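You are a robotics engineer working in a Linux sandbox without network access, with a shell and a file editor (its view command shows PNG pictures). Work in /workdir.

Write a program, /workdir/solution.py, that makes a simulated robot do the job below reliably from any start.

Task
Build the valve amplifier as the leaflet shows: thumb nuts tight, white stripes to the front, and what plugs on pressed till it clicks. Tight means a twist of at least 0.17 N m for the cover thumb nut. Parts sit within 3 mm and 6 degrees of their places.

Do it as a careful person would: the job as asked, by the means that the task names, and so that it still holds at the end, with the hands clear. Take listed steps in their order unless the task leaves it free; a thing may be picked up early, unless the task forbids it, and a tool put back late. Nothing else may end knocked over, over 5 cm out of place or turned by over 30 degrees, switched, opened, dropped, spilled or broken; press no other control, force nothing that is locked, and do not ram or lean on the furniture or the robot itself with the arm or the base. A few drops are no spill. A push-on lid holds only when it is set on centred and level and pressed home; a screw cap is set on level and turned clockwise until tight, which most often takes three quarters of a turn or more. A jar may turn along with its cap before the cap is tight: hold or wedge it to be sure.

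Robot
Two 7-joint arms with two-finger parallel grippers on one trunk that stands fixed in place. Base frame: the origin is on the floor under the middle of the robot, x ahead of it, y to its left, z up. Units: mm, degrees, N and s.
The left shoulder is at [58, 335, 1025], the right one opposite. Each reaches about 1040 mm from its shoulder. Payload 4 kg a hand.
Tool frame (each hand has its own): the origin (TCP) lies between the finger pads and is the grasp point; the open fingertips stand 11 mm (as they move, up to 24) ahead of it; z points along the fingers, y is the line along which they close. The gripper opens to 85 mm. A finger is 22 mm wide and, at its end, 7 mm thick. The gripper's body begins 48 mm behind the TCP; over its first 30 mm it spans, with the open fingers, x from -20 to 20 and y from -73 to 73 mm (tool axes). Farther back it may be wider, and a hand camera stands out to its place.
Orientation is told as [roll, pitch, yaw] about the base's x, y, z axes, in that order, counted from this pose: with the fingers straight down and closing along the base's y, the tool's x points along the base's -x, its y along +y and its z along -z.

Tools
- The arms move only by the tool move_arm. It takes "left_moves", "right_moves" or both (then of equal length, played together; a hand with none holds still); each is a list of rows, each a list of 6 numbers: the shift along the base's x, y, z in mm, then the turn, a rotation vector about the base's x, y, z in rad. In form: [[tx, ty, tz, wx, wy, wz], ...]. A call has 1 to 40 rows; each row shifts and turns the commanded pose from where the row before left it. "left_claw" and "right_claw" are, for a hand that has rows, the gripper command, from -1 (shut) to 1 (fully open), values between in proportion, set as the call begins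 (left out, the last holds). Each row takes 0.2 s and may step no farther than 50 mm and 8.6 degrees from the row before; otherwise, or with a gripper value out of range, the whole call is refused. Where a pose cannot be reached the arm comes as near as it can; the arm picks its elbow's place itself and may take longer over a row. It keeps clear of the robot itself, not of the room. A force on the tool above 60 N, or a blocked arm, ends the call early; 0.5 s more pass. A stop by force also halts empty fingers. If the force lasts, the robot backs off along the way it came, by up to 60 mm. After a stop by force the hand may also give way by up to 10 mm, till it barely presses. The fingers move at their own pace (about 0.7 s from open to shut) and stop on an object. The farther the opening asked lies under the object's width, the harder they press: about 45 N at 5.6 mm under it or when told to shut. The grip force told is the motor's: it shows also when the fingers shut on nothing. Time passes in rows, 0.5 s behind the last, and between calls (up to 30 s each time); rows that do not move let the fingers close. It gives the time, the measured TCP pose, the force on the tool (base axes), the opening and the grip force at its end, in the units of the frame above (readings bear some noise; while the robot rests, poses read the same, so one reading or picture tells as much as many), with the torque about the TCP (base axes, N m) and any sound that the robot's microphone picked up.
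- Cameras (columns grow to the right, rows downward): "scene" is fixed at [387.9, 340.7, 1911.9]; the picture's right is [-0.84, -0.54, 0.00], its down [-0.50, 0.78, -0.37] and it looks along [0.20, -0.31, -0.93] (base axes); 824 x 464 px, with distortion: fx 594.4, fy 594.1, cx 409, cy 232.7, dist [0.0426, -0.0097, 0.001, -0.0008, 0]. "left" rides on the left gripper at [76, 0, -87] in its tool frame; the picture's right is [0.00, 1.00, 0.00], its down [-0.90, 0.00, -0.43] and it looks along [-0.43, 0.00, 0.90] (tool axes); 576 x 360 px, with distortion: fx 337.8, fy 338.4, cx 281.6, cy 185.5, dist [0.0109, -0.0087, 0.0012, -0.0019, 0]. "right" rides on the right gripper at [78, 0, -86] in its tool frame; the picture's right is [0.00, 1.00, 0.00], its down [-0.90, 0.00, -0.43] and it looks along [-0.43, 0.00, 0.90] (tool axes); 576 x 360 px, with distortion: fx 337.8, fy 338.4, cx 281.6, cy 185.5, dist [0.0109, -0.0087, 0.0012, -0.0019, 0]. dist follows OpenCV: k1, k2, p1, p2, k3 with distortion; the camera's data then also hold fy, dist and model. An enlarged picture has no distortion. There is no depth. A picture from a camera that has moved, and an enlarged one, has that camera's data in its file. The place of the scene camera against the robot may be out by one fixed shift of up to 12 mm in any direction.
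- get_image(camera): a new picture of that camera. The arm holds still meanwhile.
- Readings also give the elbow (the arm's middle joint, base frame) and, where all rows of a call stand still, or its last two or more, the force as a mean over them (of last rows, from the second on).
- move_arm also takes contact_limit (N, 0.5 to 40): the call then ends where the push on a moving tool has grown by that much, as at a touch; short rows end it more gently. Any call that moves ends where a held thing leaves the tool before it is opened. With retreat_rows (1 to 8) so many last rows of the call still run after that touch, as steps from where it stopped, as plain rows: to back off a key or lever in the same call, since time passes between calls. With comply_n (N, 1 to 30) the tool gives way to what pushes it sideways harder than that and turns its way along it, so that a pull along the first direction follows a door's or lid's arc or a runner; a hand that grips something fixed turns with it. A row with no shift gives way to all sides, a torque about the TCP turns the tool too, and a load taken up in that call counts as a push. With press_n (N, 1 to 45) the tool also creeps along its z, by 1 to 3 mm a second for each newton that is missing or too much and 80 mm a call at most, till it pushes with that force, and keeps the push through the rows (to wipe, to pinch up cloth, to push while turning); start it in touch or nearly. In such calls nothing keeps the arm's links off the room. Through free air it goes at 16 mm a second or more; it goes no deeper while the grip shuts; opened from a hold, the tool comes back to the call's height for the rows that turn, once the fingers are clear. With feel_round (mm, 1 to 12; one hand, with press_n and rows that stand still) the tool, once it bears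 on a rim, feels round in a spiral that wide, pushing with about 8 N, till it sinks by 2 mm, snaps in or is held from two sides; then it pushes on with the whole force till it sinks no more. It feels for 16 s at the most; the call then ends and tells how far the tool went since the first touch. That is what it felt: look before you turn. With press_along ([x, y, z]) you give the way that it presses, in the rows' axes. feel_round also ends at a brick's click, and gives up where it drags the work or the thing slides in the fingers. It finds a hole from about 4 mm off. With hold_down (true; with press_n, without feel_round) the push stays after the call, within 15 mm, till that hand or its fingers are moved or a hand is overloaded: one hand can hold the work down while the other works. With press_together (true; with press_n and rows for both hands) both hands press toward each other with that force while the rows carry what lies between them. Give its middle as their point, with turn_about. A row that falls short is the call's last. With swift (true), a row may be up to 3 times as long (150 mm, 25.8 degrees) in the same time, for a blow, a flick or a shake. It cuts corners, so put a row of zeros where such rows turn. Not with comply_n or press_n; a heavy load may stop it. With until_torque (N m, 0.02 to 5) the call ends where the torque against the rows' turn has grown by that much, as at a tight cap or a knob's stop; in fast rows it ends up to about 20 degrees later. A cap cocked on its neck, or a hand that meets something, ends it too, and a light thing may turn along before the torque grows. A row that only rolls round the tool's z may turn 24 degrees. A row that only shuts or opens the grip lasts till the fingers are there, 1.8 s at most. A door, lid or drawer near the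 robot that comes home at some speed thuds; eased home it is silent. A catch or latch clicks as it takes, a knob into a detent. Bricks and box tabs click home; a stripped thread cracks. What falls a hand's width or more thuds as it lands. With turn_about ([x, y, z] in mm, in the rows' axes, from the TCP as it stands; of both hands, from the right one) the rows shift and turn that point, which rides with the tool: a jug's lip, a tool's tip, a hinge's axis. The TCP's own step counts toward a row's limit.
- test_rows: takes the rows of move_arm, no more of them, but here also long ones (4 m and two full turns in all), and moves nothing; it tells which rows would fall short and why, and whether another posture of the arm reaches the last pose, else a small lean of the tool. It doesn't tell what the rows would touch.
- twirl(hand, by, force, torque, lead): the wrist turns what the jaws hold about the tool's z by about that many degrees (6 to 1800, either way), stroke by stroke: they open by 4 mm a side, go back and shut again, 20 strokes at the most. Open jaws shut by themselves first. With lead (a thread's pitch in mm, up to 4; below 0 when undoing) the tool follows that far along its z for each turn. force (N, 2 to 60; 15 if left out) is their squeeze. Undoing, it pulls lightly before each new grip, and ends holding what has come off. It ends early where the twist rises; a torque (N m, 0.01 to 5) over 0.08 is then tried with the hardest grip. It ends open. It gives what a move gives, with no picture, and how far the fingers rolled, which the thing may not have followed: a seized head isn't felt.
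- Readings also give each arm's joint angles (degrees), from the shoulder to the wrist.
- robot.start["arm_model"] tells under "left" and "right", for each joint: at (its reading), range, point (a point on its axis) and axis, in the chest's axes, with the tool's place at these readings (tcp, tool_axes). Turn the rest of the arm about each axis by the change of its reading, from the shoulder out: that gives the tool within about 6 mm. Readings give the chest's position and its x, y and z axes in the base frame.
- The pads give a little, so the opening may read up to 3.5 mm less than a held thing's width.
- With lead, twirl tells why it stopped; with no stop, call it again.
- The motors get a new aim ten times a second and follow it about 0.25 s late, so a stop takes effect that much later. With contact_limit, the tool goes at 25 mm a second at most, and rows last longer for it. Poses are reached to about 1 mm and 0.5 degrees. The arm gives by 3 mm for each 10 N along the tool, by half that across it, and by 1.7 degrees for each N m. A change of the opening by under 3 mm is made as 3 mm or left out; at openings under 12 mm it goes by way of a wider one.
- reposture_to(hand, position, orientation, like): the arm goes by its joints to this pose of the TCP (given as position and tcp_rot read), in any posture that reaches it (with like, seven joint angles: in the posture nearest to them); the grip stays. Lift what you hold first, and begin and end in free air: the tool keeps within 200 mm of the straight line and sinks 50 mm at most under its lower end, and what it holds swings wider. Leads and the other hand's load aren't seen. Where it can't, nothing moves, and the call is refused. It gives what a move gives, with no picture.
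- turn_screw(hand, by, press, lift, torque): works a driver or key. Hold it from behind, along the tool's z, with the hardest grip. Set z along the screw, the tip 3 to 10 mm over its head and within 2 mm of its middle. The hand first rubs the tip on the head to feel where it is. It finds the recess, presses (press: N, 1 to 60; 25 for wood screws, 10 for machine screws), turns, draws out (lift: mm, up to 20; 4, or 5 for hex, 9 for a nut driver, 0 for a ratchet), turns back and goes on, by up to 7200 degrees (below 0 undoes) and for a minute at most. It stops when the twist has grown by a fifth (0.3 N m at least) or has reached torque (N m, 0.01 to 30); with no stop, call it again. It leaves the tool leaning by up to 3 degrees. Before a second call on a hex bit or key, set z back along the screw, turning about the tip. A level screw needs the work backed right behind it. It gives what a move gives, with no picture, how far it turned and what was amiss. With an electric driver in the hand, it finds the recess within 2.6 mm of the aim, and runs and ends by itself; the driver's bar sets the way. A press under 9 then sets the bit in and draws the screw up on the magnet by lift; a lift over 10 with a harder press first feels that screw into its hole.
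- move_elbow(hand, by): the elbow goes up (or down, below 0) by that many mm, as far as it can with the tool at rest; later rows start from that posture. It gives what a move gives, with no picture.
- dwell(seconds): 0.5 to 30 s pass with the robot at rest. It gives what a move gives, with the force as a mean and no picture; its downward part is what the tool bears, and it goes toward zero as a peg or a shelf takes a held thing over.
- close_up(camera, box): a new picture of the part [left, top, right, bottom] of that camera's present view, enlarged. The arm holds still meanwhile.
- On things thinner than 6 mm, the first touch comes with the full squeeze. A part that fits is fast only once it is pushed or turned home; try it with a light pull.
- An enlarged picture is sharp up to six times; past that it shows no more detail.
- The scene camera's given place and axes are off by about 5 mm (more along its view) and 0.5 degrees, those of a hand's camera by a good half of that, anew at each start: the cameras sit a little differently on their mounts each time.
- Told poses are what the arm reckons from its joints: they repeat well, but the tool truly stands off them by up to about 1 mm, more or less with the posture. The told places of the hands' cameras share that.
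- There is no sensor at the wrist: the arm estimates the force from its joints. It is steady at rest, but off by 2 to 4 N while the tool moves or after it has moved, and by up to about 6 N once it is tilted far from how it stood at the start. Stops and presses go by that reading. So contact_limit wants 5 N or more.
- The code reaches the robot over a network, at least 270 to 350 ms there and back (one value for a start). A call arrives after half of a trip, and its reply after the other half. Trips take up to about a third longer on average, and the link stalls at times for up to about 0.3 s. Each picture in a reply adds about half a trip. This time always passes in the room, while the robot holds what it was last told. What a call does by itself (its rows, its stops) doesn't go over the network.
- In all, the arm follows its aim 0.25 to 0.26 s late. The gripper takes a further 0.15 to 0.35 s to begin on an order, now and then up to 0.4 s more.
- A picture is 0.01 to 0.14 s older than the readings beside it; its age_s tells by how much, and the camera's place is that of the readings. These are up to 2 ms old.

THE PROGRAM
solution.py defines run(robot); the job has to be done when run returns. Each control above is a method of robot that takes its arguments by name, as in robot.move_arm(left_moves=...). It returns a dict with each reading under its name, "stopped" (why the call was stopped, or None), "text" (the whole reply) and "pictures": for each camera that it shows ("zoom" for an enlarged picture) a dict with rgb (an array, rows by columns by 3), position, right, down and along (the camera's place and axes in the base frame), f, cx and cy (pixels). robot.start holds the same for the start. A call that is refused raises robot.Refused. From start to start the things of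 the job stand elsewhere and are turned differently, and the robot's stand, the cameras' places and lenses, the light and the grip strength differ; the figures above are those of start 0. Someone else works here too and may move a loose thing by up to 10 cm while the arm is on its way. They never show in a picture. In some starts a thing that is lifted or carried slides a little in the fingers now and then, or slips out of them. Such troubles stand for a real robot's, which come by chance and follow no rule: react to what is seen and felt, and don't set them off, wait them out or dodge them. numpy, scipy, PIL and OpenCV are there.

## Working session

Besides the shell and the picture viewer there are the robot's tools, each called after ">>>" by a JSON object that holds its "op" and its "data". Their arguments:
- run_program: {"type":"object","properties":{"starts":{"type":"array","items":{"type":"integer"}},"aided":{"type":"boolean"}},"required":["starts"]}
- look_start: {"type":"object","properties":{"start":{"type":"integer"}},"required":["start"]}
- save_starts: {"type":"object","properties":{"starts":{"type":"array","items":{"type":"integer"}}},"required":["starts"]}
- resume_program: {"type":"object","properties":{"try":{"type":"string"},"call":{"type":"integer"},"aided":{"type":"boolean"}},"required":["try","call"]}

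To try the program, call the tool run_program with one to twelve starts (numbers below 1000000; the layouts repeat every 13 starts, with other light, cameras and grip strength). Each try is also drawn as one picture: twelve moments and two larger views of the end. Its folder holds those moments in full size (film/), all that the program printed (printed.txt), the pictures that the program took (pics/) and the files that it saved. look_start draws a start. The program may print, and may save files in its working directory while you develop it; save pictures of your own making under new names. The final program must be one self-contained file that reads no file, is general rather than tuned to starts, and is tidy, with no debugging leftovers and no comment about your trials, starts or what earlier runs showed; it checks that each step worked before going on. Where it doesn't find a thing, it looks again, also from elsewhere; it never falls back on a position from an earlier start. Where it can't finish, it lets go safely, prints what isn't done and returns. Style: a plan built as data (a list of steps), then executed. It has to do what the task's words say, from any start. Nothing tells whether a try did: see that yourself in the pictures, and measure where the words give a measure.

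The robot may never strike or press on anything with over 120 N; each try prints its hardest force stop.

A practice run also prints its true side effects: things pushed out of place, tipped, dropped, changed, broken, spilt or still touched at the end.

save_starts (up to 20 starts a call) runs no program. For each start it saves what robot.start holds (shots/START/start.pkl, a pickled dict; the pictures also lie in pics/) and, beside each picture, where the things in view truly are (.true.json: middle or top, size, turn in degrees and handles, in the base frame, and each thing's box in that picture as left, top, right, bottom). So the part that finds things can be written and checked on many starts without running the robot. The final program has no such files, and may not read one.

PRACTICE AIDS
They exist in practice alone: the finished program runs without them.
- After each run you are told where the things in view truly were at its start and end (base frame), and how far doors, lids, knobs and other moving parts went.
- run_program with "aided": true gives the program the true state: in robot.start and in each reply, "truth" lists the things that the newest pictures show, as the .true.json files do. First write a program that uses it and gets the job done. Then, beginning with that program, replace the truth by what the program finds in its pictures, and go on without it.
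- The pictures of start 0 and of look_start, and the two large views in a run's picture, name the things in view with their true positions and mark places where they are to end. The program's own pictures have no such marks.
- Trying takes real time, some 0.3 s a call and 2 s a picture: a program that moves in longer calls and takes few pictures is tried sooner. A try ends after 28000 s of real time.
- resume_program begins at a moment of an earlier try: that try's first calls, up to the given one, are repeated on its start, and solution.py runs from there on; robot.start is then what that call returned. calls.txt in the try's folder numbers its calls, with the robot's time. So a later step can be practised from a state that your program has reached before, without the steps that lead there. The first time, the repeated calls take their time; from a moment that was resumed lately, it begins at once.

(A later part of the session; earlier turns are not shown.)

```bash
cd /workdir && cat src/30_parts.py src/40_view.py
```

```text
# ---------------------------------------------------------------------------
# The kit. Each part has its origin in the face that it sits on, z up and its stripe toward -y.
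# The chassis has its origin in the middle of its plate, and its front toward -y.
# ---------------------------------------------------------------------------

TABLE_HEIGHT = 750.0  # about; the chassis tells it more closely
PLATE_HEIGHT = 50.0
MAT_THICKNESS = 11.0
SOCKET_HEIGHT = 12.0
RING_HEIGHT = 15.0
STUD_TOP = 61.0

FILTER_SOCKETS = [(-52, 62), (52, 62)]
RECTIFIER_SOCKETS = [(0, -12)]
POWER_SOCKETS = [(-122, -12), (-61, -12), (61, -12), (122, -12)]
DRIVER_SOCKETS = [(-122, -74), (122, -74)]
SOCKETS = FILTER_SOCKETS + RECTIFIER_SOCKETS + POWER_SOCKETS + DRIVER_SOCKETS
STUDS = [(-118, 62), (118, 62)]
FUSE_HOLDER = (0, 62)
SHAFTS = [(-58, -72), (0, -72), (58, -72)]

CHASSIS = Shape(
    lathes=[(c, (16.5, 0, "china side", 16.5, 12, "china", 10.3, 12, "groove", 0, 12)) for c in SOCKETS]
    + [(FUSE_HOLDER, (8.6, 0, "black", 8.6, 22.5, "iron", 4.7, 22.5, "hole", 0, 22.5))]
    + [(c, (3, 43.5, "steel", 3, 60, "steel", 2, STUD_TOP, "steel", 0, STUD_TOP)) for c in STUDS]
    + [(c, (5.7, 0, "steel", 5.7, 2, "steel", 2.9, 2, "steel", 2.9, 15.5, "steel", 2, 16.5, "steel", 0, 16.5))
       for c in SHAFTS],
    boxes=[((-149.7, -104.7, -PLATE_HEIGHT), (149.7, 104.7, 0), "wall", "plate"),
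           ((149.7, -106, -PLATE_HEIGHT), (162, 106, 0.3), "cheek", "cheek"),
           ((-162, -106, -PLATE_HEIGHT), (-149.7, 106, 0.3), "cheek", "cheek")]
    + [((x - 22.5, y - 22.5, 0), (x + 22.5, y + 22.5, 43.5), "iron", "iron") for x, y in STUDS],
    marks=[((x - 1, y - 15.7, 12), (x + 1, y - 11.7, 12.05), "mark") for x, y in SOCKETS])


def octal_base(paint):
    return 0, -12, paint, 4, -12, paint, 4, -9.5, "pins", 9.5, -9.5, "pins", 9.5, 0, paint, 15.3, 0, paint, 15.3, 20


def valve(paint, radius, height):
    dome = [(radius, height - 13), (0.84 * radius, height - 6.5), (0.5 * radius, height - 2), (0.1 * radius, height)]
    profile = (*octal_base(paint), "glass", min(radius, 14), 20, "glass", radius, 30, "glass",
               *dome[0], "mirror", *dome[1], "mirror", *dome[2], "mirror", *dome[3], "mirror", 0, height)
    return Shape([((0, 0), profile)], marks=[((-2, -15.4, 1), (2, -15.3, 19.5), "stripe")])


RECTIFIER, POWER_VALVE, DRIVER = valve("black", 18, 91), valve("brown", 14, 77), valve("red", 13, 57)
CAPACITOR = Shape([((0, 0), (*octal_base("black"), "blue", 14.9, 20.2, "blue", 14.9, 57,
                             "blue", 13.3, 59, "blue", 11.5, 59, "lid", 0, 59))],
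                  marks=[((-2, -15.4, 1), (2, -15.3, 55), "stripe")])
COVER = Shape([((0, 0), (4.5, 49.05, "hole", 0, 49.05))], [((-28.1, -28.1, 0), (28.1, 28.1, 49), "green", "green top")])
NUT = Shape([((0, 0), (0, 0, "hole", 3, 0, "brass", 7, 0, "brass side", 7, 5, "brass", 12.4, 5, "brass side",
                       12.4, 14, "brass", 3, 14, "hole", 0, 14))])
FUSE = Shape([((0, 0), (0, -20, "steel", 3.2, -20, "steel", 3.2, 0, "orange", 9, 0, "orange", 9, 13,
                        "orange", 8, 14, "orange", 0, 14))])
KNOB = Shape([((0, 0), (0, 0, "hole", 4, 0, "black", 13, 0, "black", 13, 17.8, "black", 12, 18.8, "gloss", 0, 18.8))],
             marks=[((-1.1, -13.1, 1.2), (1.1, -13, 17.8), "stripe"), ((-1.1, -12, 18.8), (1.1, -1.5, 18.85), "stripe")])
RING = Shape([((0, 0), (18, 0, "wood", 18, RING_HEIGHT, "wood top", 11, RING_HEIGHT, "bore", 11, 0, "mat", 0, 0))])
FUSE_STAND = Shape([((0, 0), (12, 0, "wood", 12, 22, "wood top", 4.5, 22, "hole", 0, 22))])


@dataclass(eq=False)
class Kind:
    """A kind of thing: its shape, how many the kit has, and the ways in which it comes to rest."""
    name: str
    shape: Shape
    count: int
    radius: float  # of the drum on which it lies on its side
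    plug: bool = False  # stands upright only in a ring
    striped: bool = False
    seats: tuple = ()  # its poses on the chassis

    @property
    def least_gain(self):
        return 1.5 * self.shape.radius ** 2

    def rests(self):
        """Its poses on level ground, with its middle over the origin."""
        middle = shift(0, 0, -self.shape.middle[2])
        half = (self.shape.high[2] - self.shape.low[2]) / 2
        if self.shape is COVER:
            return [shift(0, 0, half) @ turn(Z, yaw) @ middle for yaw in range(0, 90, 15)]
        lying = [shift(0, 0, self.radius) @ turn(Z, yaw) @ turn(Y, 90) @ middle for yaw in range(0, 360, 15)]
        if self.plug:
            return [shift(0, 0, RING_HEIGHT), *lying]
        if self.shape is FUSE:
            return [shift(0, 0, half) @ turn(Y, 180) @ middle, *lying]
        return [np.eye(4), *lying] if self.radius else [np.eye(4)]


def seats(places, height):
    return tuple(shift(x, y, height) for x, y in places)


KINDS = {kind.name: kind for kind in (
    Kind("cover", COVER, 2, 28.1, seats=seats(STUDS, 0)),
    Kind("thumb nut", NUT, 2, 12.2, seats=seats(STUDS, 49)),
    Kind("fuse carrier", FUSE, 1, 9, seats=seats([FUSE_HOLDER], 22.5)),
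    Kind("capacitor", CAPACITOR, 2, 15.1, True, True, seats(FILTER_SOCKETS, SOCKET_HEIGHT)),
    Kind("rectifier", RECTIFIER, 1, 17.5, True, True, seats(RECTIFIER_SOCKETS, SOCKET_HEIGHT)),
    Kind("power valve", POWER_VALVE, 4, 15, True, True, seats(POWER_SOCKETS, SOCKET_HEIGHT)),
    Kind("driver valve", DRIVER, 2, 15, True, True, seats(DRIVER_SOCKETS, SOCKET_HEIGHT)),
    Kind("knob", KNOB, 3, 13, striped=True, seats=seats(SHAFTS, 3)),
    Kind("ring", RING, 9, 0), Kind("fuse stand", FUSE_STAND, 1, 0))}


def fingertip(width):
    """How far the fingertips stand ahead of the TCP at this opening."""
    return np.sqrt(57.15 ** 2 - (width / 2 - 5.7) ** 2) - 32.6


def pad_edges(width):
    """The light edges of the finger pads, as the hand's camera sees them, against the dark of the fingers."""
    half, tip = width / 2, fingertip(width)
    return Shape(boxes=[((10, -200, -200), (10.7, 200, 200), "rubber", "rubber")],
                 marks=[((10.7, y, tip - 38), (10.75, y + 5.1, tip - 4.1), "pad") for y in (half + 1.7, -half - 6.8)])


@functools.lru_cache(maxsize=None)
def gripper(width):
    """The hand and its wrist in the tool frame, at an opening in whole mm."""
    half, tip, shut = width / 2, fingertip(width), 1 - width / 85
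    knuckle = np.array([half + 7, tip - 45])
    corner = np.array([half + 25, tip - 51])
    links = [((12.7, -77.6), knuckle, 19.5, 5), (knuckle, corner, 13.5, 2),
             (corner, (62 - 4 * shut, 26 * shut - 90), 13.5, 4), ((62 - 4 * shut, 26 * shut - 90), (40, -85), 8, 2)]
    side = [((-11, half, tip - 38), (11, half + 7, tip)), ((-7.5, half + 7, tip - 45), (7.5, half + 13, tip - 6))]
    for start, end, depth, count in links:
        side += [((-depth, y - 6, z - 6), (depth, y + 6, z + 6)) for y, z in np.linspace(start, end, count + 1)]
    boxes = side + [((low[0], -high[1], low[2]), (high[0], -low[1], high[2])) for low, high in side]
    boxes += [((-15, -20, -62), (15, 20, -49)), ((-15, -33, -74), (15, 33, -62)), ((-20, -43, -100), (20, 43, -74)),
              ((-53, -17, -121), (-28, 17, -83)), ((67, -13, -116), (99, 13, -83)), ((38, -6, -126), (70, 6, -103)),
              ((30, -49, -170), (79, 49, -136))]
    barrel = (0, -370, "finger", 62, -370, "finger", 62, -255, "finger", 38, -255, "finger", 38, -98, "finger", 0, -98)
    return Shape([((0, 0), barrel)], [(low, high, "finger", "finger") for low, high in boxes])


@functools.lru_cache(maxsize=None)
def gripper_points(width):
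    """Points on the hand, closest together at its fingertips."""
    zones = ((5, -20, 50), (11, -125, -20), (24, -400, -125))
    hulls = [(gripper(width).hull(spacing), low, high) for spacing, low, high in zones]
    return np.vstack([points[(low < points[:, 2]) & (points[:, 2] <= high)] for points, low, high in hulls])


# ---------------------------------------------------------------------------
# Pictures, and fitting a shape to its edges in them
# ---------------------------------------------------------------------------

class View:
    """A picture without distortion, and the pose of its camera (x right, y down, z ahead)."""

    def __init__(self, picture, correction=np.eye(4), hands=()):
        self.hands = list(hands)  # the bodies of the hands as they stood
        u, _, vt = np.linalg.svd(np.c_[picture["right"], picture["down"], picture["along"]])
        self.told = pose(u @ vt, picture["position"])
        self.pose = self.told @ correction
        self.f, self.centre = picture["f"], np.array([picture["cx"], picture["cy"]])
        self.rgb = cv2.GaussianBlur(np.asarray(picture["rgb"], np.float32), (0, 0), 0.7)
        self.size, self.softer = np.array(self.rgb.shape[1::-1]), {}

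    @property
    def eye(self):
        return self.pose[:3, 3]

    def project(self, points):
        p = (np.asarray(points, float) - self.eye) @ self.pose[:3, :3]
        return p[..., :2] / np.maximum(p[..., 2:], 1e-3) * self.f + self.centre

    def rays(self, pixels):
        p = (np.asarray(pixels, float) - self.centre) / self.f
        return unit(np.concatenate([p, np.ones_like(p[..., :1])], -1) @ self.pose[:3, :3].T)

    def grain(self, points):
        """The size of a pixel in mm at these points."""
        return (np.asarray(points, float) - self.eye) @ self.pose[:3, 2] / self.f

    def shows(self, pixels, margin=2):
        return np.all((pixels >= margin) & (pixels <= self.size - 1 - margin), axis=-1)

    def holds(self, body):
        """Whether some of the body may be in the picture."""
        grain = self.grain(body.middle)
        return grain > 0 and self.shows(self.project(body.middle), -body.shape.radius / grain)

    def blurred(self, pixels):
        if pixels not in self.softer:
            self.softer[pixels] = cv2.GaussianBlur(self.rgb, (0, 0), pixels)
        return self.softer[pixels]

    def sample(self, pixels, image=None):
        image = self.rgb if image is None else image
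        flat = np.asarray(pixels, np.float32).reshape(-1, 2)
        padded = np.resize(flat, (-(-len(flat) // 1024), 1024, 2))
        values = cv2.remap(image, padded, None, cv2.INTER_LINEAR, borderMode=cv2.BORDER_REPLICATE)
        return values.reshape(-1, *image.shape[2:])[:len(flat)].reshape(*pixels.shape[:-1], *image.shape[2:])


class Outline:
    """The edges of a body that a view should show, with the change of colour expected across each."""

    def __init__(self, view, body, others, spacing):
        self.view = view
        local, tangents = body.shape.edges(apply(inverse(body.pose), view.eye), spacing)
        points = apply(body.pose, local)
        keep = view.shows(view.project(points), 4) & (view.grain(points) > 0)
        self.local, self.tangents = local[keep], tangents[keep]
        points, pixels, normals = self.at(body.pose)
        grain, reach = view.grain(points), np.linalg.norm(points - view.eye, axis=1)
        beside = normals * np.maximum(0.3 / grain, 1.0)[:, None]
        (d0, m0, o0), (d1, m1, o1) = (trace([body, *others, *view.hands], view.eye, view.rays(pixels + side * beside))
                                      for side in (-1, 1))
        slack = 2.5 + 3 * grain
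        own = ((o0 == 0) & (np.abs(d0 - reach) < slack + 2)) | ((o1 == 0) & (np.abs(d1 - reach) < slack + 2))
        hidden = ((o0 != 0) & (d0 < reach - 2)) | ((o1 != 0) & (d1 < reach - 2)) | (np.minimum(d0, d1) < reach - slack - 3)
        step = PALETTE[m1] - PALETTE[m0]
        vague = SHINY[m0] | SHINY[m1] | (m0 < 0) | (m1 < 0)
        clear = (m0 != m1) & (vague | (np.linalg.norm(step, axis=1) > 30))
        sides = np.c_[m0, m1]
        unsure = np.isin(sides, [MATERIAL["glass"], MATERIAL["pins"]]).any(1) & ((o0 != o1) | SHINY[sides].all(1))
        keep = own & ~hidden & clear & ~unsure
        self.local, self.tangents = self.local[keep], self.tangents[keep]
        self.step, self.vague = unit(step[keep]), (vague | (np.abs(step.mean(1)) < 20))[keep]
        self.strength = np.where(vague, 26, np.clip(0.25 * np.linalg.norm(step, axis=1), 13, 26))[keep]

    def at(self, T):
        """The edge points with the body at this pose, their pixels and their normals in the picture."""
        points = apply(T, self.local)
        pixels = self.view.project(points)
        along = unit(self.view.project(points + 0.1 * self.tangents @ T[:3, :3].T) - pixels)
        return points, pixels, np.c_[-along[:, 1], along[:, 0]]

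    def responses(self, T, reach):
        """How much the picture looks like each edge, at offsets (mm) across it."""
        points, pixels, normals = self.at(T)
        grain = self.view.grain(points)
        pitch = max(np.median(grain) * 0.7, reach / 25)
        count = int(np.ceil(reach / pitch)) + 3
        offsets = np.arange(-count, count + 1) * pitch
        spots = pixels[:, None] + normals[:, None] * (offsets / grain[:, None])[..., None]
        along = np.c_[normals[:, 1], -normals[:, 0]][:, None]
        colours = sum(self.view.sample(spots + k * along) for k in (-1.5, 0, 1.5)) / 3
        change = (colours[:, 4:] - colours[:, :-4] + colours[:, 3:-1] - colours[:, 1:-3]) / 1.5
        signed = np.maximum(np.einsum("ijk,ik->ij", change, self.step), 0)
        response = np.where(self.vague[:, None], 0.7 * np.linalg.norm(change, axis=2), signed)
        return offsets[2:-2], response * self.view.shows(spots[:, 2:-2])

    def measure(self, T, reach):
        """For each edge point: the offset (mm) of the likeliest edge nearby, and its weight."""
        offsets, response = self.responses(T, reach)
        inner = response[:, 1:-1]
        peak = (inner >= response[:, :-2]) & (inner > response[:, 2:])
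        merit = peak * inner / (inner + 60) * np.exp(-0.5 * (offsets[1:-1] / reach) ** 2)
        rows, best = np.arange(len(response)), merit.argmax(1) + 1
        before, here, after = (response[rows, best + k] for k in (-1, 0, 1))
        fraction = np.clip(0.5 * (after - before) / np.maximum(2 * here - before - after, 1e-6), -0.5, 0.5)
        weight = np.clip(1.3 * here / self.strength - 0.3, 0, 1) * (merit.max(1) > 0)
        return offsets[best] + fraction * (offsets[1] - offsets[0]), weight

    def jacobian(self, T, about):
        """How each edge point moves across its edge (mm) with a shift, and a turn about a point."""
        points, pixels, normals = self.at(T)
        slant = -np.sum(normals * (pixels - self.view.centre), axis=1) / self.view.f
        across = np.c_[normals, slant] @ self.view.pose[:3, :3].T
        return np.c_[across, np.cross(points - about, across)]


@dataclass
class Fit:
    pose: np.ndarray
    support: float = 0.0  # the share of the expected edges that were seen
    count: int = 0  # how many edge points were seen
    information: np.ndarray = None  # inverse covariance of the pose, about the shape's middle


def belief(shifts, turns, axes=np.eye(3)):
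    """The inverse covariance of a pose with these deviations (mm, degrees) along and about the axes."""
    frame = np.kron(np.eye(2), axes)
    return frame @ np.diag(1 / np.r_[np.broadcast_to(shifts, 3), np.radians(np.broadcast_to(turns, 3))] ** 2) @ frame.T


def fit_edges(views, body, prior, others=(), reaches=(3, 2, 1, 0.6), spacing=2.0):
    """Moves a body till its edges lie on those of the pictures. The others may hide it or lie behind it."""
    T, start, about = body.pose, body.pose, body.middle
    views = [view for view in views if view.holds(body)]
    fit = Fit(T)
    for reach in reaches:
        outlines = [Outline(view, Body(body.shape, T), others, spacing) for view in views]
        outlines = [outline for outline in outlines if len(outline.local) > 3]
        if not outlines:
            return Fit(T)
        for _ in range(2):
            rows, offsets, weights, noise = [], [], [], []
            for outline in outlines:
                grain = np.median(outline.view.grain(apply(T, outline.local)))
                offset, weight = outline.measure(T, max(reach, 1.5 * grain))
                rows.append(outline.jacobian(T, about))
                offsets.append(offset)
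                weights.append(weight)
                noise.append(np.full(len(offset), max(0.15, 0.5 * grain)))
            J, offsets, weights, noise = np.vstack(rows), *map(np.concatenate, (offsets, weights, noise))
            so_far, step = motion(start, T, about), np.zeros(6)
            for scale in (reach, reach / 2, reach / 3, reach / 4):
                misfit = (offsets - J @ step) / np.maximum(scale, noise)
                w = weights / (1 + misfit ** 2) ** 2 / (3 * np.maximum(noise, scale / 2)) ** 2
                information = J.T @ (J * w[:, None])
                step = np.linalg.solve(information + prior, J.T @ (w * offsets) - prior @ so_far)
            T = twist(step, about) @ T
        seen = weights * (np.abs(offsets - J @ step) < 3 * noise)
        fit = Fit(T, seen.sum() / len(seen), int(seen.sum()), information)
    return fit


def slide_to_edges(views, body, motions, others=(), blur=1.0):
    """The pose, out of those that these small motions give, whose edges show best. blur is in mm."""
    poses = np.asarray(motions) @ body.pose
    scores = np.zeros(len(poses))
    for view in (view for view in views if view.holds(body)):
        outline = Outline(view, body, others, max(2.0, body.shape.radius / 30))
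        if len(outline.local) > 3:
            points, _, normals = outline.at(body.pose)
            soft = max(1, blur / np.median(view.grain(points)))
            image = view.blurred(round(2 * soft) / 2)
            pixels = view.project(carried(poses, outline.local))
            change = view.sample(pixels + soft * normals, image) - view.sample(pixels - soft * normals, image)
            response = np.where(outline.vague, 0.7 * np.linalg.norm(change, axis=2), np.sum(change * outline.step, 2))
            scores += np.sum(np.tanh(response / 40) * view.shows(pixels), 1)
    return poses[scores.argmax()] if scores.any() else body.pose


def lattice(reach, pitch, axes=np.eye(3)):
    """Shifts on a grid, up to the reach along each of the axes."""
    steps = [np.arange(-(r // pitch), r // pitch + 1) * pitch for r in np.broadcast_to(reach, 3)]
    return np.array([shift(axes @ offset) for offset in itertools.product(*steps)])
```

```bash
cd /workdir && cat src/50_arm.py src/52_room.py src/55_hand.py
```

```text
# ---------------------------------------------------------------------------
# The arms' kinematics
# ---------------------------------------------------------------------------

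FINGERS_DOWN = np.diag([-1.0, 1.0, -1.0])


def tool_pose(position, yaw=0.0, tilt=0.0):
    """Fingers down, then tilted so that the wrist comes over to the camera's side, then turned."""
    return shift(position) @ turn(Z, yaw) @ turn(Y, -tilt) @ pose(FINGERS_DOWN)


def swing(a, b):
    """The rotation vector of the shortest turn from one direction to another."""
    axis = np.cross(a, b)
    return unit(axis) * np.arctan2(np.linalg.norm(axis), a @ b)


def blend(A, B, long_way=False, step=45.0, step_angle=8.2):
    """Evenly spaced poses from A (left out) to B: the z axis swings over while the tool rolls about it."""
    over = swing(A[:3, 2], B[:3, 2])
    roll = np.radians(heading((cv2.Rodrigues(over)[0] @ A[:3, :3]).T @ B[:3, 0]))
    roll -= np.copysign(2 * np.pi, roll) * long_way
    degrees = np.degrees(np.hypot(np.linalg.norm(over), roll))
    count = max(1, int(np.ceil(max(distance(A, B) / step, degrees / step_angle))))
    return [pose(cv2.Rodrigues(s * over)[0] @ A[:3, :3] @ cv2.Rodrigues(s * roll * Z)[0],
                 A[:3, 3] + s * (B[:3, 3] - A[:3, 3])) for s in np.arange(1, count + 1) / count]


def euler_zyz(R):
    """Both sets of z-y-z angles (degrees) of these rotations, along a new first axis."""
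    a = np.stack([np.arctan2(R[..., 1, 2], R[..., 0, 2]), np.arccos(np.clip(R[..., 2, 2], -1, 1)),
                  np.arctan2(R[..., 2, 1], -R[..., 2, 0])], -1)
    return np.degrees(np.stack([a, a * [1, -1, 1] + [np.pi, 0, np.pi]]))


class Kinematics:
    """A seven-joint arm: ball shoulder, elbow, ball wrist."""

    def __init__(self, model, chest):
        self.points, self.axes = apply(chest, model["point"]), np.array(model["axis"]) @ chest[:3, :3].T
        self.tool = chest @ pose(np.transpose(model["tool_axes"]), model["tcp"])
        for i in reversed(range(7)):  # undo the joints, which leaves the arm stretched upward
            back = turn(self.axes[i], -model["at"][i], self.points[i])
            self.points[i + 1:] = apply(back, self.points[i + 1:])
            self.axes[i + 1:] = self.axes[i + 1:] @ back[:3, :3].T
            self.tool = back @ self.tool
        self.signs = np.sign(self.axes.sum(1))
        self.limits = np.array(model["range"], float)
        self.shoulder = self.points[1]
        self.upper, self.fore, self.hand = np.diff([*self.points[[1, 3, 5], 2], self.tool[2, 3]])

    def forward(self, q):
        """The tool's pose, the Jacobian (mm and rad per rad) and the elbow at these joint angles."""
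        T, points, axes = np.eye(4), np.zeros((7, 3)), np.zeros((7, 3))
        for i in range(7):
            points[i], axes[i] = apply(T, self.points[i]), T[:3, :3] @ self.axes[i]
            T = T @ turn(self.axes[i], q[i], self.points[i])
        T = T @ self.tool
        return T, np.vstack([np.cross(axes, T[:3, 3] - points).T, axes.T]), points[3]

    def ease(self, q, elbow):
        """How far (degrees) a posture is from joint stops, a straight elbow or wrist, and the table."""
        stops = np.minimum(q - self.limits[:, 0], self.limits[:, 1] - q).min(-1)
        return np.minimum.reduce([stops, q[..., 3] - 12, np.abs(q[..., 5]) - 4, (elbow[..., 2] - 1020) / 5])

    def follow(self, q, path):
        """The joint angles at the end of a path that is followed with the least motion, and the least ease."""
        q, least = np.array(q, float), np.inf
        weights = np.r_[1, 1, 1, 300, 300, 300]
        for goal in path:
            for _ in range(6):
                T, J, elbow = self.forward(q)
                error = weights * np.r_[goal[:3, 3] - T[:3, 3], rotvec(goal[:3, :3] @ T[:3, :3].T)]
                if np.linalg.norm(error) < 1.5:
                    break
                J = J * weights[:, None]
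                q += np.degrees(J.T @ np.linalg.solve(J @ J.T + 100 * np.eye(6), error))
            else:
                return q, -90.0
            least = min(least, self.ease(q, elbow))
        return q, least

    def postures(self, goals):
        """For each goal: joint angles for a range of elbow places and both wrist flips, and their ease."""
        goals = np.asarray(goals)
        to_wrist = goals[:, :3, 3] - self.hand * goals[:, :3, 2] - self.shoulder
        span = np.linalg.norm(to_wrist, axis=1)[:, None, None]
        line = unit(to_wrist)[:, None]
        side = unit(np.cross(Z, line))
        swivel = np.radians(np.arange(-84, 85, 12))[:, None]
        out = np.cross(line, side) * np.cos(swivel) + side * np.sin(swivel)
        cosine = np.clip((span ** 2 + self.upper ** 2 - self.fore ** 2) / (2 * span * self.upper), -1, 1)
        upper = line * cosine + out * np.sqrt(1 - cosine ** 2)
        fore = unit(to_wrist[:, None] - self.upper * upper)
        hinge = np.cross(out, line)
        frame = [np.stack([np.cross(hinge, link), hinge, link], -1) for link in (upper, fore)]
        bend = np.degrees(np.arccos(np.clip(np.sum(upper * fore, -1), -1, 1)))[..., None]
        wrist = euler_zyz(frame[1].swapaxes(-1, -2) @ (goals[:, :3, :3] @ self.tool[:3, :3].T)[:, None])
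        trunk = np.concatenate([euler_zyz(frame[0])[0], bend], -1)
        q = wrap(np.concatenate([np.stack([trunk, trunk]), wrist], -1) * self.signs)
        return q, self.ease(q, np.stack([self.shoulder + self.upper * upper] * 2))


# ---------------------------------------------------------------------------
# Free room: a height map of what stands on the table, and paths over it
# ---------------------------------------------------------------------------

CELL = 2.0
MAP_CORNER = np.array([300.0, -760.0])
MAP_SIZE = np.array([400, 760])
MAP_PLACES = MAP_CORNER + CELL * np.stack(np.indices(MAP_SIZE), -1)


def cells(points):
    index = np.clip(np.rint((points[..., :2] - MAP_CORNER) / CELL), 0, MAP_SIZE - 1).astype(np.intp)
    return index[..., 0], index[..., 1]


def disc(radius):
    reach = int(radius / CELL)
    return (np.hypot(*(np.indices((2 * reach + 1,) * 2) - reach)) <= radius / CELL).astype(np.uint8)


class Terrain:
    def __init__(self, ground, bodies=()):
        self.ground, self.maps = ground, {}
        self.things = np.zeros(MAP_SIZE, np.float32)
        for body in bodies:
            points = apply(body.pose, body.shape.skin(1.3)[0])
            np.maximum.at(self.things, cells(points), points[:, 2].astype(np.float32))

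    def grown(self, margin):
        if margin not in self.maps:
            self.maps[margin] = np.maximum(cv2.dilate(self.things, disc(margin)) + 0.6 * margin, self.ground + 1)
        return self.maps[margin]

    def depth(self, points, margin):
        """How far each point reaches into the ground, or into the margin around things."""
        return np.maximum(self.grown(margin)[cells(points)] - points[..., 2], 0)

    def headroom(self, poses, load):
        """How far each pose has to rise to take the load well over everything."""
        return self.depth(carried(poses, load) - 8 * Z, 12).max(1)

    def arch(self, A, B, load, long_way=False):
        """Rows from A to B in an arch that takes the load over everything."""
        line = np.array([A, *blend(A, B, long_way, step=8, step_angle=2.5)])
        floor = line[:, 2, 3] + self.headroom(line, load)
        floor[1:-1] = np.maximum(floor[1:-1], ndimage.maximum_filter1d(floor * (floor > line[:, 2, 3]), 5)[1:-1])
        line[:, 2, 3] = upper_hull(floor)
        corners = [[A, line[0]], line, [line[-1], B]]
        return [T for leg in corners if len(leg) > 2 or distance(*leg) > 1 or leg is line for T in thin_out(leg)]


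def upper_hull(heights):
    """The lowest curve over these heights that has no dip."""
    index = np.arange(len(heights))
    corners = [0]
    while corners[-1] < index[-1]:
        last = corners[-1]
        corners.append(last + 1 + int(np.argmax((heights[last + 1:] - heights[last]) / (index[last + 1:] - last))))
    return np.interp(index, corners, heights[corners])


def thin_out(line):
    """As few rows as follow this dense line of poses."""
    dense = [line[0]] + [T for A, B in zip(line, line[1:]) for T in blend(A, B, step=8, step_angle=1.4)]
    rows, last = [], dense[0]
    for here, after in zip(dense[1:], dense[2:]):
        if distance(last, after) > 47 or angle_between(last, after) > 8.4:
            rows.append(last := here)
    return rows + [dense[-1]]


# ---------------------------------------------------------------------------
# One hand: its readings, its moves and its camera
# ---------------------------------------------------------------------------

class Trouble(Exception):
    """A step did not go as it should; it may be tried again."""


class Link:
    """The robot, with its newest readings."""

    def __init__(self, robot):
        self.robot, self.readings = robot, dict(robot.start)

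    def call(self, name, **arguments):
        try:
            reply = getattr(self.robot, name)(**arguments)
        except self.robot.Refused as refusal:
            raise Trouble(f"{name} was refused: {refusal}") from refusal
        self.readings.update(reply)
        return reply

    def close_up(self, camera, lens, points, correction):
        """An enlarged picture that holds these points. lens is the camera's whole view from where it is now."""
        pixels = lens.project(points)
        middle = (pixels.min(0) + pixels.max(0)) / 2
        half = lens.size / 2 * np.clip((np.ptp(pixels, axis=0) / lens.size).max(), 1 / 6, 1)
        middle = np.clip(middle, half, lens.size - half)
        box = np.round(np.r_[middle - half, middle + half]).astype(int).tolist()
        return View(self.call("close_up", camera=camera, box=box)["pictures"]["zoom"], correction)


class Hand:
    def __init__(self, link, name):
        self.link, self.name = link, name
        start = link.robot.start
        self.side = 1 if name == "left" else -1
        self.arm = Kinematics(start["arm_model"][name], pose(np.transpose(start["chest axes"]), start["chest position"]))
        self.lens = View(link.call("get_image", camera=name)["pictures"][name])
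        self.told_mount = inverse(self.pose) @ self.lens.told
        self.aim = self.pose
        self.retreat = np.array([380, 380 * self.side, 1300])
        self.correction = np.eye(4)  # from the camera's told pose to its true one

    def reading(self, what):
        return np.array(self.link.readings[f"{self.name}_{what}"], float)

    @property
    def pose(self):
        R = Rotation.from_euler("xyz", self.reading("tcp_rot"), degrees=True).as_matrix()
        return pose(R @ FINGERS_DOWN, self.reading("position"))

    @property
    def width(self):
        return float(self.reading("width"))

    @property
    def mount(self):
        return self.told_mount @ self.correction

    @property
    def joints(self):
        return self.reading("joint angles")

    def body(self):
        return Body(gripper(2 * round(np.clip(self.width, 0, 84) / 2)), self.pose)

    def follow(self, path, width=None, **options):
        """Moves through these poses, one a row; the fingers set out for the width as it begins."""
        if width is not None:
            options[f"{self.name}_claw"] = float(np.clip(width / 42.5 - 1, -1, 1))
        for first in range(0, len(path), 40):
            poses = [self.aim, *path[first:first + 40]]
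            rows = [np.r_[B[:3, 3] - A[:3, 3], rotvec(B[:3, :3] @ A[:3, :3].T)].tolist()
                    for A, B in zip(poses, poses[1:])]
            reply = self.link.call("move_arm", **{f"{self.name}_moves": rows}, **options)
            self.aim = self.pose if reply["stopped"] or "press_n" in options else poses[-1]
            if reply["stopped"]:
                break
        return reply

    def move(self, *goals, step=45.0, **options):
        """Moves in straight lines through the goals."""
        path = [T for A, B in zip((self.aim, *goals), goals) for T in blend(A, B, step=step)]
        return self.follow(path, **options)

    def grip(self, width):
        return self.follow([self.aim], width=width)

    def route(self, goal, terrain, load):
        """The rows to the goal, rolling whichever way the wrist can, with their ease and the last posture."""
        routes = []
        for long_way in (False, True):
            path = terrain.arch(self.aim, goal, load, long_way)
            joints, ease = self.arm.follow(self.joints, path)
            routes.append((path, ease, joints))
            if ease > 5:
                break
        return max(routes, key=lambda route: route[1])

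    def travel(self, goal, terrain, load, width=None):
        """Goes through free air, by way of a change of posture if the goal asks for one."""
        path, ease, _ = self.route(goal, terrain, load)
        if ease < 1:
            self.change_posture(goal, terrain, load)
            path = terrain.arch(self.aim, goal, load)
        stopped = self.follow(path, width)["stopped"]
        if stopped or distance(self.pose, goal) > 8 or angle_between(self.pose, goal) > 4:
            self.aim = self.pose
            raise Trouble(f"the {self.name} hand did not get through: {stopped or 'it fell short'}")

    def change_posture(self, goal, terrain, load):
        """Draws back, and takes the posture from which the goal is easiest to reach."""
        postures, ease = self.arm.postures([goal])
        if ease.max() < 1:
            raise Trouble(f"a pose is out of the {self.name} hand's reach")
        before, after = (pose(T[:3, :3], self.retreat + 230 * T[:3, 2]) for T in (self.aim, goal))
        if self.aim[0, 3] > 520 or self.aim[2, 3] < 1000:
            self.follow(terrain.arch(self.aim, before, load))
        like, _ = self.arm.follow(postures.reshape(-1, 7)[ease.argmax()], terrain.arch(goal, after, load))
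        rotation = Rotation.from_matrix(after[:3, :3] @ FINGERS_DOWN).as_euler("xyz", degrees=True)
        self.link.call("reposture_to", hand=self.name, position=after[:3, 3].tolist(), orientation=rotation.tolist(),
                       like=np.clip(like, *self.arm.limits.T).tolist())
        self.aim = self.pose

    def vantage(self, target, span, yaw, tilt):
        """The tool's pose from which the camera sees the target above the fingers, at this distance."""
        T = tool_pose((0, 0, 0), yaw, tilt)
        camera = T @ self.mount
        return shift(target - apply(camera, span * unit([0, -0.19, 1]))) @ T

    def picture(self, points):
        self.lens.pose = self.pose @ self.mount
        return self.link.close_up(self.name, self.lens, points, self.correction)
```

```bash
cd /workdir && cat src/53_find.py
```

```text
# ---------------------------------------------------------------------------
# Finding things by their colours
# ---------------------------------------------------------------------------

def tones(rgb):
    """Brightness and two hues, on a scale on which they vary evenly."""
    r, g, b = np.log(np.maximum(rgb, 0) + 25).T
    return (r + g + b) / 3, r - g, g - b


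def likelihoods(rgb, names=MATERIAL):
    """For each material, the log-likelihood that each of these pixels shows it."""
    seen, odds = tones(rgb), np.full((len(names), len(rgb)), -2.5, np.float32)
    for row, name in zip(odds, names):
        for rank, look in enumerate(np.float32(LOOKS[name])):
            misfit = sum(((value - usual) / spread) ** 2 for value, usual, spread in zip(seen, tones(look[:3]), look[3:]))
            np.maximum(row, -np.log(look[3:]).sum() - 3.5 * np.log1p(misfit / 4) - min(rank, 1), out=row)
    return odds


def colour_balance(views):
    """The factors that give the mat its usual colour in the pictures of one camera."""
    rgb = np.vstack([view.rgb[::5, ::5].reshape(-1, 3) for view in views])
    usual = PALETTE[MATERIAL["mat"]]

    def mat_pixels(balance):
        odds = likelihoods(rgb * balance, ("mat", "table", "plate"))
        return (odds[0] > np.maximum(odds[1:].max(0), 5)) & (rgb @ balance > 330), odds.max(0).sum()

    trials = np.float32([np.exp(light + np.array([red, 0, blue])) for light in (-0.3, -0.15, 0, 0.15, 0.3)
                         for red in (-0.1, -0.05, 0, 0.05, 0.1) for blue in (-0.16, -0.08, 0, 0.08, 0.16)])
    balance = max(trials, key=lambda trial: mat_pixels(trial)[1])
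    for _ in range(3):
        mat = mat_pixels(balance)[0]
        balance = usual / np.median(rgb[mat], axis=0) if mat.mean() > 0.02 else balance
    return balance


class Evidence:
    """What the pixels of a view look like, against what is so far believed to be in each."""

    def __init__(self, view):
        self.view, self.eye = view, view.eye.astype(np.float32)
        self.size = (view.size + 1) // 2
        self.odds = likelihoods(view.rgb[::2, ::2].reshape(-1, 3))
        self.rays = view.rays(2 * np.indices(self.size[::-1])[::-1].reshape(2, -1).T)
        self.masked = np.isfinite(trace(view.hands, view.eye, self.rays)[0]).reshape(self.size[::-1])
        self.begin()

    def begin(self, scene=None):
        """Believes in bare ground and in what the scene holds. The hands and foreign things tell nothing."""
        odds = self.odds[[MATERIAL["mat"], MATERIAL["table"]]]
        self.believed, self.depth = odds.max(0), np.full(len(self.rays), 5000, np.float32)
        blind = ndimage.binary_dilation(self.masked, iterations=3).ravel()
        if scene:
            drop = (scene.table.pose[2, 3] - self.eye[2]) / np.minimum(self.rays[:, 2:], -1e-3)
            spots = cells(self.eye + drop * self.rays)
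            blind |= scene.foreign[spots]
            self.believed = np.select([scene.off_mat[spots] < -12, scene.off_mat[spots] > 15], odds, self.believed)
            for body in [scene.chassis, *scene.things]:
                self.explain(body)
        self.depth[blind] = 0

    def locate(self, points):
        """The flat index of the pixel of each point, and whether the view holds it."""
        p = (points - self.eye) @ self.view.pose[:3, :3].astype(np.float32)
        scale = np.float32(self.view.f / 2) / np.maximum(p[..., 2], 1)
        u, v = ((p[..., k] * scale + np.float32(self.view.centre[k] / 2 + 1.5)).astype(np.int32) - 1 for k in (0, 1))
        inside = (u >= 0) & (u < self.size[0]) & (v >= 0) & (v < self.size[1])
        return (v * self.size[0] + u) * inside, inside

    def explain(self, body):
        """Takes the body as found."""
        depth, material, _ = trace([body], self.view.eye, self.rays)
        nearer = np.flatnonzero(depth < self.depth)
        self.depth[nearer], self.believed[nearer] = depth[nearer], self.odds[material[nearer], nearer]

    def gain(self, shape, poses, spacing):
        """For each pose: how much better a shape there explains the view (log-likelihood by mm2)."""
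        gains = np.zeros(len(poses), np.float32)
        near = np.flatnonzero(self.view.shows(self.view.project(poses[:, :3, 3]), -40))
        points, normals, materials, areas = shape.skin(spacing)
        for chunk in np.array_split(near, 1 + len(near) * len(points) // 300000):
            places = carried(poses[chunk], points)
            index, inside = self.locate(places)
            to_eye = np.einsum("kij,ki->kj", poses[chunk, :3, :3], self.eye - poses[chunk, :3, 3])
            span = np.sqrt(np.einsum("knj,knj->kn", places - self.eye, places - self.eye))
            facing = (to_eye @ normals.T - np.sum(points * normals, 1)) / span
            weight = np.maximum(facing, 0) * areas * (inside & (span < self.depth[index] + 2))
            weight *= (points[:, 2] >= 0) | (poses[chunk, 2, 2, None] < 0.8)  # pins stand in a holder
            odds = self.odds[materials, index] - self.believed[index]
            gains[chunk] = np.sum(weight * odds.clip(np.float32(-3.5) + 2 * SHINY[materials], 5), 1)
        return gains


def total_gain(evidence, shape, poses, spacing):
    return sum(one.gain(shape, np.asarray(poses), spacing) for one in evidence)


def climb(evidence, body, spacing, steps):
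    """Moves a body uphill in its gain, by steps of (shift, lift, yaw, tilt). Gives its pose."""
    T = body.pose
    for step in steps:
        sizes = np.r_[step[0], step[0], step[1], np.radians([step[3], step[3], step[2]])]
        moves = [move for move in np.vstack([np.diag(sizes), -np.diag(sizes)]) if move.any()]
        for _ in range(5):
            poses = [T] + [twist(move, apply(T, body.shape.middle)) @ T for move in moves]
            gains = total_gain(evidence, body.shape, poses, spacing)
            if gains[1:].max() <= gains[0]:
                break
            T = poses[gains.argmax()]
    return T


def seen_as(evidence, materials, height):
    """For each view and each cell of the map at this height: its likeness to these materials, and whether it shows."""
    places = np.dstack([MAP_PLACES, np.broadcast_to(height, MAP_SIZE)]).astype(np.float32)
    odds, shown = [], []
    for one in evidence:
        index, inside = one.locate(places)
        odds.append(np.stack([one.odds[MATERIAL[name], index] for name in materials]))
        shown.append(inside & (one.depth[index] > 0))
    return np.stack(odds, 1), np.stack(shown)


def opened(mask, radius):
    return cv2.morphologyEx(mask.astype(np.uint8), cv2.MORPH_OPEN, disc(radius)) > 0


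def find_chassis(evidence, table):
    """The chassis as these views show it, or None."""
    height = table + MAT_THICKNESS + PLATE_HEIGHT
    (plate, mat), shown = seen_as(evidence, ("plate", "mat"), height)
    votes = np.sum(shown * np.where(plate > np.maximum(mat, 2), 1, -1), 0) > 0
    crowd = cv2.GaussianBlur(votes.astype(np.float32), (0, 0), 70 / CELL)
    middle = np.r_[MAP_PLACES.reshape(-1, 2)[crowd.argmax()], height]
    poses = np.array([offset @ shift(middle) @ turn(Z, yaw) for offset in lattice((45, 45, 0), 15)
                      for yaw in range(0, 180, 6)])
    start = poses[total_gain(evidence, CHASSIS, poses, 22).argmax()]
    views, fits = [one.view for one in evidence], []
    for T in (start, start @ turn(Z, 180)):
        T = climb(evidence, Body(CHASSIS, T), 9, [(8, 0, 3, 0), (4, 4, 1.5, 0), (2, 2, 0.7, 0)])
        fits.append(fit_edges(views, Body(CHASSIS, T), belief((6, 6, 6), (0.02, 0.02, 3)), reaches=(4, 2.5, 1.5), spacing=5))
    best = max(fits, key=lambda fit: fit.support)
    return Body(CHASSIS, best.pose) if best.support > 0.4 else None


def camera_turns(groups, chassis):
    """For each group of views, the turn of its camera about the fingers with which all agree on the chassis."""
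    size = 6 + 3 * len(groups)
    normal, right = np.eye(size) / np.radians(0.3) ** 2, np.zeros(size)
    normal[:6, :6] = belief(20, (0.03, 0.03, 5))
    for number, views in enumerate(groups):
        for view in views:
            fit = fit_edges([view], chassis, belief(6, 1), reaches=(4, 2.5, 1.5, 1), spacing=4)
            if fit.support > 0.5 and fit.count > 60:
                R, J = view.pose[:3, :3], np.eye(6, size)
                lever = chassis.middle - view.hands[0].pose[:3, 3]
                J[:, 6 + 3 * number:9 + 3 * number] = -np.vstack([np.cross(R.T, lever).T, R])
                weight = np.linalg.inv(np.linalg.inv(fit.information + belief(20, 5)) + np.linalg.inv(belief(0.7, 0.1)))
                normal += J.T @ weight @ J
                right += J.T @ weight @ motion(chassis.pose, fit.pose, chassis.middle)
    return np.linalg.solve(normal, right)[6:].reshape(-1, 3)


def best_span(coordinates, scores):
    """The stretch of a coordinate over which the scores add up to most, and that sum."""
    order = np.argsort(coordinates)
    sums = np.cumsum(scores[order])
    end = np.argmax(sums - np.minimum.accumulate(sums))
    begin = np.argmin(sums[:end + 1])
    return coordinates[order[[begin, end]]], sums[end] - sums[begin]


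def find_mat(evidence, table):
    """The mat as a body, and the map of where bare table or mat shows."""
    (mat, wood), shown = seen_as(evidence, ("mat", "table"), table + MAT_THICKNESS)
    votes = np.sum(shown * (np.maximum(mat, wood) > 2) * np.clip(mat - wood, -2, 1), 0)[::2, ::2]
    places, votes, options = MAP_PLACES[::2, ::2][votes != 0], votes[votes != 0], []
    for yaw in range(-10, 11):
        along = places @ turn(Z, yaw)[:2, :2]
        spans = np.array([[-np.inf, np.inf], np.median(along[votes > 0, 1]) + np.array([-250, 250])])
        for k in (0, 1, 0):
            within = (spans[1 - k, 0] <= along[:, 1 - k]) & (along[:, 1 - k] <= spans[1 - k, 1])
            spans[k], total = best_span(along[within, k], votes[within])
        options.append((total, yaw, spans))
    _, yaw, spans = max(options, key=lambda option: option[0])
    slab = Shape(boxes=[((*spans[:, 0] - [0, 2], 0), (*spans[:, 1] + [2, 0], MAT_THICKNESS), "bore", "mat")])
    return Body(slab, shift(0, 0, table) @ turn(Z, yaw)), opened(np.any(shown & (wood > 2), 0), 4)


@dataclass(eq=False)
class Thing(Body):
    """A loose or mounted thing. Its shape is the plain one for as long as its stripe has not been seen."""
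    kind: Kind = None
    mounted: bool = False

    @property
    def upright(self):
        return lean(self.pose) < 35


class Scene:
    """What is known of the table and of all that stands on it."""

    def __init__(self, evidence, chassis):
        self.chassis, self.things = chassis, []
        table = chassis.pose[2, 3] - PLATE_HEIGHT - MAT_THICKNESS
        self.mat, wood = find_mat(evidence, table)
        self.table = Body(Shape(boxes=[((0, -1000, -20), (1500, 1000, 0), "table", "table")]), shift(0, 0, table))
        spots = apply(inverse(self.mat.pose), np.dstack([MAP_PLACES, np.zeros(MAP_SIZE)]))
        self.off_mat = np.maximum(self.mat.shape.low - spots, spots - self.mat.shape.high)[..., :2].max(-1)
        self.ground = (table + MAT_THICKNESS * (self.off_mat < 1)).astype(np.float32)
        patches, _ = ndimage.label(opened(~wood & (self.off_mat > 0), 36))
        self.foreign = (patches > 0) & (np.bincount(patches.ravel())[patches] > (150 / CELL) ** 2)  # clutter or floor
        behind = (spots[..., 0] > self.mat.shape.high[0] + 8) & ~wood
        self.foreign = ndimage.binary_dilation(self.foreign, iterations=40, mask=self.foreign | behind)
        clutter = self.foreign & (MAP_PLACES[..., 0] > self.mat.middle[0])
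        self.barrier = self.ground + np.minimum(2 * CELL * ndimage.distance_transform_edt(clutter), 250).astype(np.float32)
        self.range = self.off_mat + 1000 * ndimage.binary_erosion(self.foreign, disc(12))  # how far out things lie

    def bodies(self, *but):
        return [self.chassis, self.mat, self.table, *(thing for thing in self.things if thing not in but)]

    def terrain(self, *but):
        return Terrain(self.barrier, [self.chassis, *(thing for thing in self.things if thing not in but)])

    def floor(self, points):
        """The height of the table, the mat or the chassis' plate under these points."""
        on_plate = np.all(np.abs(apply(inverse(self.chassis.pose), points)[..., :2]) < CHASSIS.high[:2], -1)
        return np.where(on_plate, self.chassis.pose[2, 3], self.ground[cells(points)])

    def settled(self, thing):
        """The thing's pose if it rests on level ground, else the pose that it has; and how far to trust it."""
        axis = thing.pose[:3, 2]
        rest = Z * np.sign(axis[2]) if abs(axis[2]) > 0.7 else unit(axis * [1, 1, 0])
        T = twist(np.r_[0, 0, 0, swing(axis, rest)], thing.middle) @ thing.pose
        points = apply(T, thing.kind.shape.hull(4))
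        in_ring = thing.kind.plug and thing.upright
        foot = T[2, 3] - RING_HEIGHT if in_ring else points[:, 2].min()
        contact = points[points[:, 2] < points[:, 2].min() + 3.5]
        heights = self.floor(np.vstack([contact + 4 * way for way in (X, Y, -X, -Y)]))
        rough = heights.max() > self.ground.max() + 1 or np.ptp(heights) > 1 or (foot - heights[0] > 7 and not in_ring)
        if rough or (thing.kind.shape is COVER and rest[2] == 0):
            return thing.pose, belief(4, (7, 7, 12))
        tilt = 0.4 if rest[2] else 2.5
        return shift(0, 0, heights[0] - foot) @ T, belief((4, 4, 0.5), (tilt, tilt, 12))

    def fit(self, thing, views, reach=4.5):
        """The fit of a thing that lies within this reach of where it is thought to be."""
        (T, prior), others = self.settled(thing), self.bodies(thing)
        T = slide_to_edges(views, Body(thing.shape, T), lattice((reach, reach, 0), 1.5), others)
        return fit_edges(views, Body(thing.shape, T), prior, others, (2.5, 1.5, 0.8))

    def seeds(self, evidence, within):
        """Spots at which the views see something that they don't explain."""
        places = np.dstack([MAP_PLACES, self.ground])[::2, ::2]
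        places[..., 2] = self.floor(places) + 8
        votes = np.zeros(places.shape[:2], np.float32)
        for one in evidence:
            index, inside = one.locate(places.astype(np.float32))
            strange = (one.odds.max(0) - one.believed > 1.5)[index]
            votes += inside * (np.linalg.norm(places - one.eye, axis=2) < one.depth[index]) * (2.0 * strange - 0.99)
        busy = cv2.GaussianBlur((votes > 0).astype(np.float32), (0, 0), 2.2) > 0.22
        return (places - 8 * Z)[busy & (self.range[::2, ::2] < within) & (np.indices(busy.shape).sum(0) % 2 == 0)]

    def guesses(self, evidence, kind, spots):
        """Distinct poses at which a thing of this kind may be."""
        shape, rests = kind.shape.plain, np.array(kind.rests(), np.float32)
        poses = np.tile(rests, (len(spots), 1, 1, 1))
        poses[..., :3, 3] += spots[:, None]
        gains = total_gain(evidence, shape, poses.reshape(-1, 4, 4), shape.radius / 2.2).reshape(poses.shape[:2])
        leading = (gains >= np.sort(gains)[:, -min(3, len(rests)), None]) & (gains > 0.3 * kind.least_gain)
        poses = poses[leading | ((np.abs(rests[:, 2, 2]) > 0.9) & (gains > -kind.least_gain))]
        gains = total_gain(evidence, shape, poses, min(shape.radius / 4.5, 8))
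        poses, distinct = poses[np.argsort(-gains)[:np.sum(gains > 0.7 * kind.least_gain)]], []
        middles = carried(poses, shape.middle[None])[:, 0]
        while len(poses):
            distinct.append(poses[0].astype(float))
            apart = np.linalg.norm(middles - middles[0], axis=1) > 0.35 * shape.radius + 4
            other = apart | (poses[:, :3, 2] @ poses[0, :3, 2] < 0.8)
            poses, middles = poses[other], middles[other]
        return distinct + [self.chassis.pose @ seat for seat in kind.seats]

    def clashes(self, thing):
        """Whether a thing would lie well inside another."""
        points = apply(thing.pose, thing.kind.shape.skin(5)[0])
        others = [other for other in self.things if not (other.kind.name == "ring" and thing.kind.plug and thing.upright)]
        if not any(distance(thing.pose, self.chassis.pose @ seat) < 15 for seat in thing.kind.seats):
            others.append(self.chassis)
        return any(np.mean(other.gap(points) < -3) > 0.1 for other in others
                   if np.linalg.norm(other.middle - thing.middle) < other.shape.radius + thing.shape.radius)

    def lacking(self, kind):
        return kind.count - sum(thing.kind is kind for thing in self.things)

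    def ring_under(self, thing):
        """The ring in which a plug must stand, if it is not yet known."""
        foot = np.r_[thing.pose[:2, 3], self.ground[cells(thing.pose[:3, 3])]]
        known = any(other.shape is RING and np.linalg.norm(other.pose[:3, 3] - foot) < 15 for other in self.things)
        stands = thing.kind.plug and thing.upright and thing.pose[2, 3] < foot[2] + 2 * RING_HEIGHT
        return [Thing(RING, shift(foot), KINDS["ring"])] if stands and not known else []

    def search(self, evidence, within):
        """Adds the things that are lacking. Colours propose each, and its edges must bear it out."""
        for one in evidence:
            one.begin(self)
        views, spots = [one.view for one in evidence], self.seeds(evidence, within)
        sought, queue, tick, merits = list(filter(self.lacking, KINDS.values())), [], itertools.count(), {}

        def offer(thing, stage, trust):
            gain = total_gain(evidence, thing.shape, [thing.pose], thing.shape.radius / 7)[0]
            if gain * max(trust, 1) > thing.kind.least_gain:
                heapq.heappush(queue, (-gain * trust, next(tick), thing, stage, trust, len(self.things)))

        for kind in sought:
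            for T in self.guesses(evidence, kind, spots):
                offer(Thing(kind.shape.plain, T, kind), "guessed", 1.3)
        while queue:
            score, _, thing, stage, trust, known_then = heapq.heappop(queue)
            if self.lacking(thing.kind) < -1:
                continue
            if known_then < len(self.things):
                offer(thing, stage, trust)
            elif stage == "guessed":
                free = 0 if thing.upright and thing.kind.plug or not thing.kind.radius else 1
                thing.pose = climb(evidence, thing, thing.shape.radius / 6, [(3, 0, 8, 0), (1.5, 2 * free, 4, 6 * free)])
                offer(thing, "placed", 1.0)
            elif self.clashes(thing):
                continue
            elif stage in ("placed", "rival"):
                fit = self.fit(thing, views)
                thing.pose = fit.pose
                if fit.support > 0.5 and fit.count > 8:
                    offer(thing, "borne out", fit.support ** 2)
                    if stage == "placed" and thing.kind.plug:
                        for kind in (kind for kind in sought if kind.plug and kind is not thing.kind):
                            offer(Thing(kind.shape.plain, thing.pose, kind), "rival", 1.0)
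            else:
                thing.dbg = trust ** .5, 0, -score / trust / thing.shape.radius ** 2
                for new in [thing, *self.ring_under(thing)]:
                    merits[new] = -score * trust
                    self.things.append(new)
                    for one in evidence:
                        one.explain(new)
        for thing in sorted(merits, key=merits.get):
            if self.lacking(thing.kind) < 0:
                self.things.remove(thing)
                self.dropped = getattr(self, 'dropped', []) + [thing]
```

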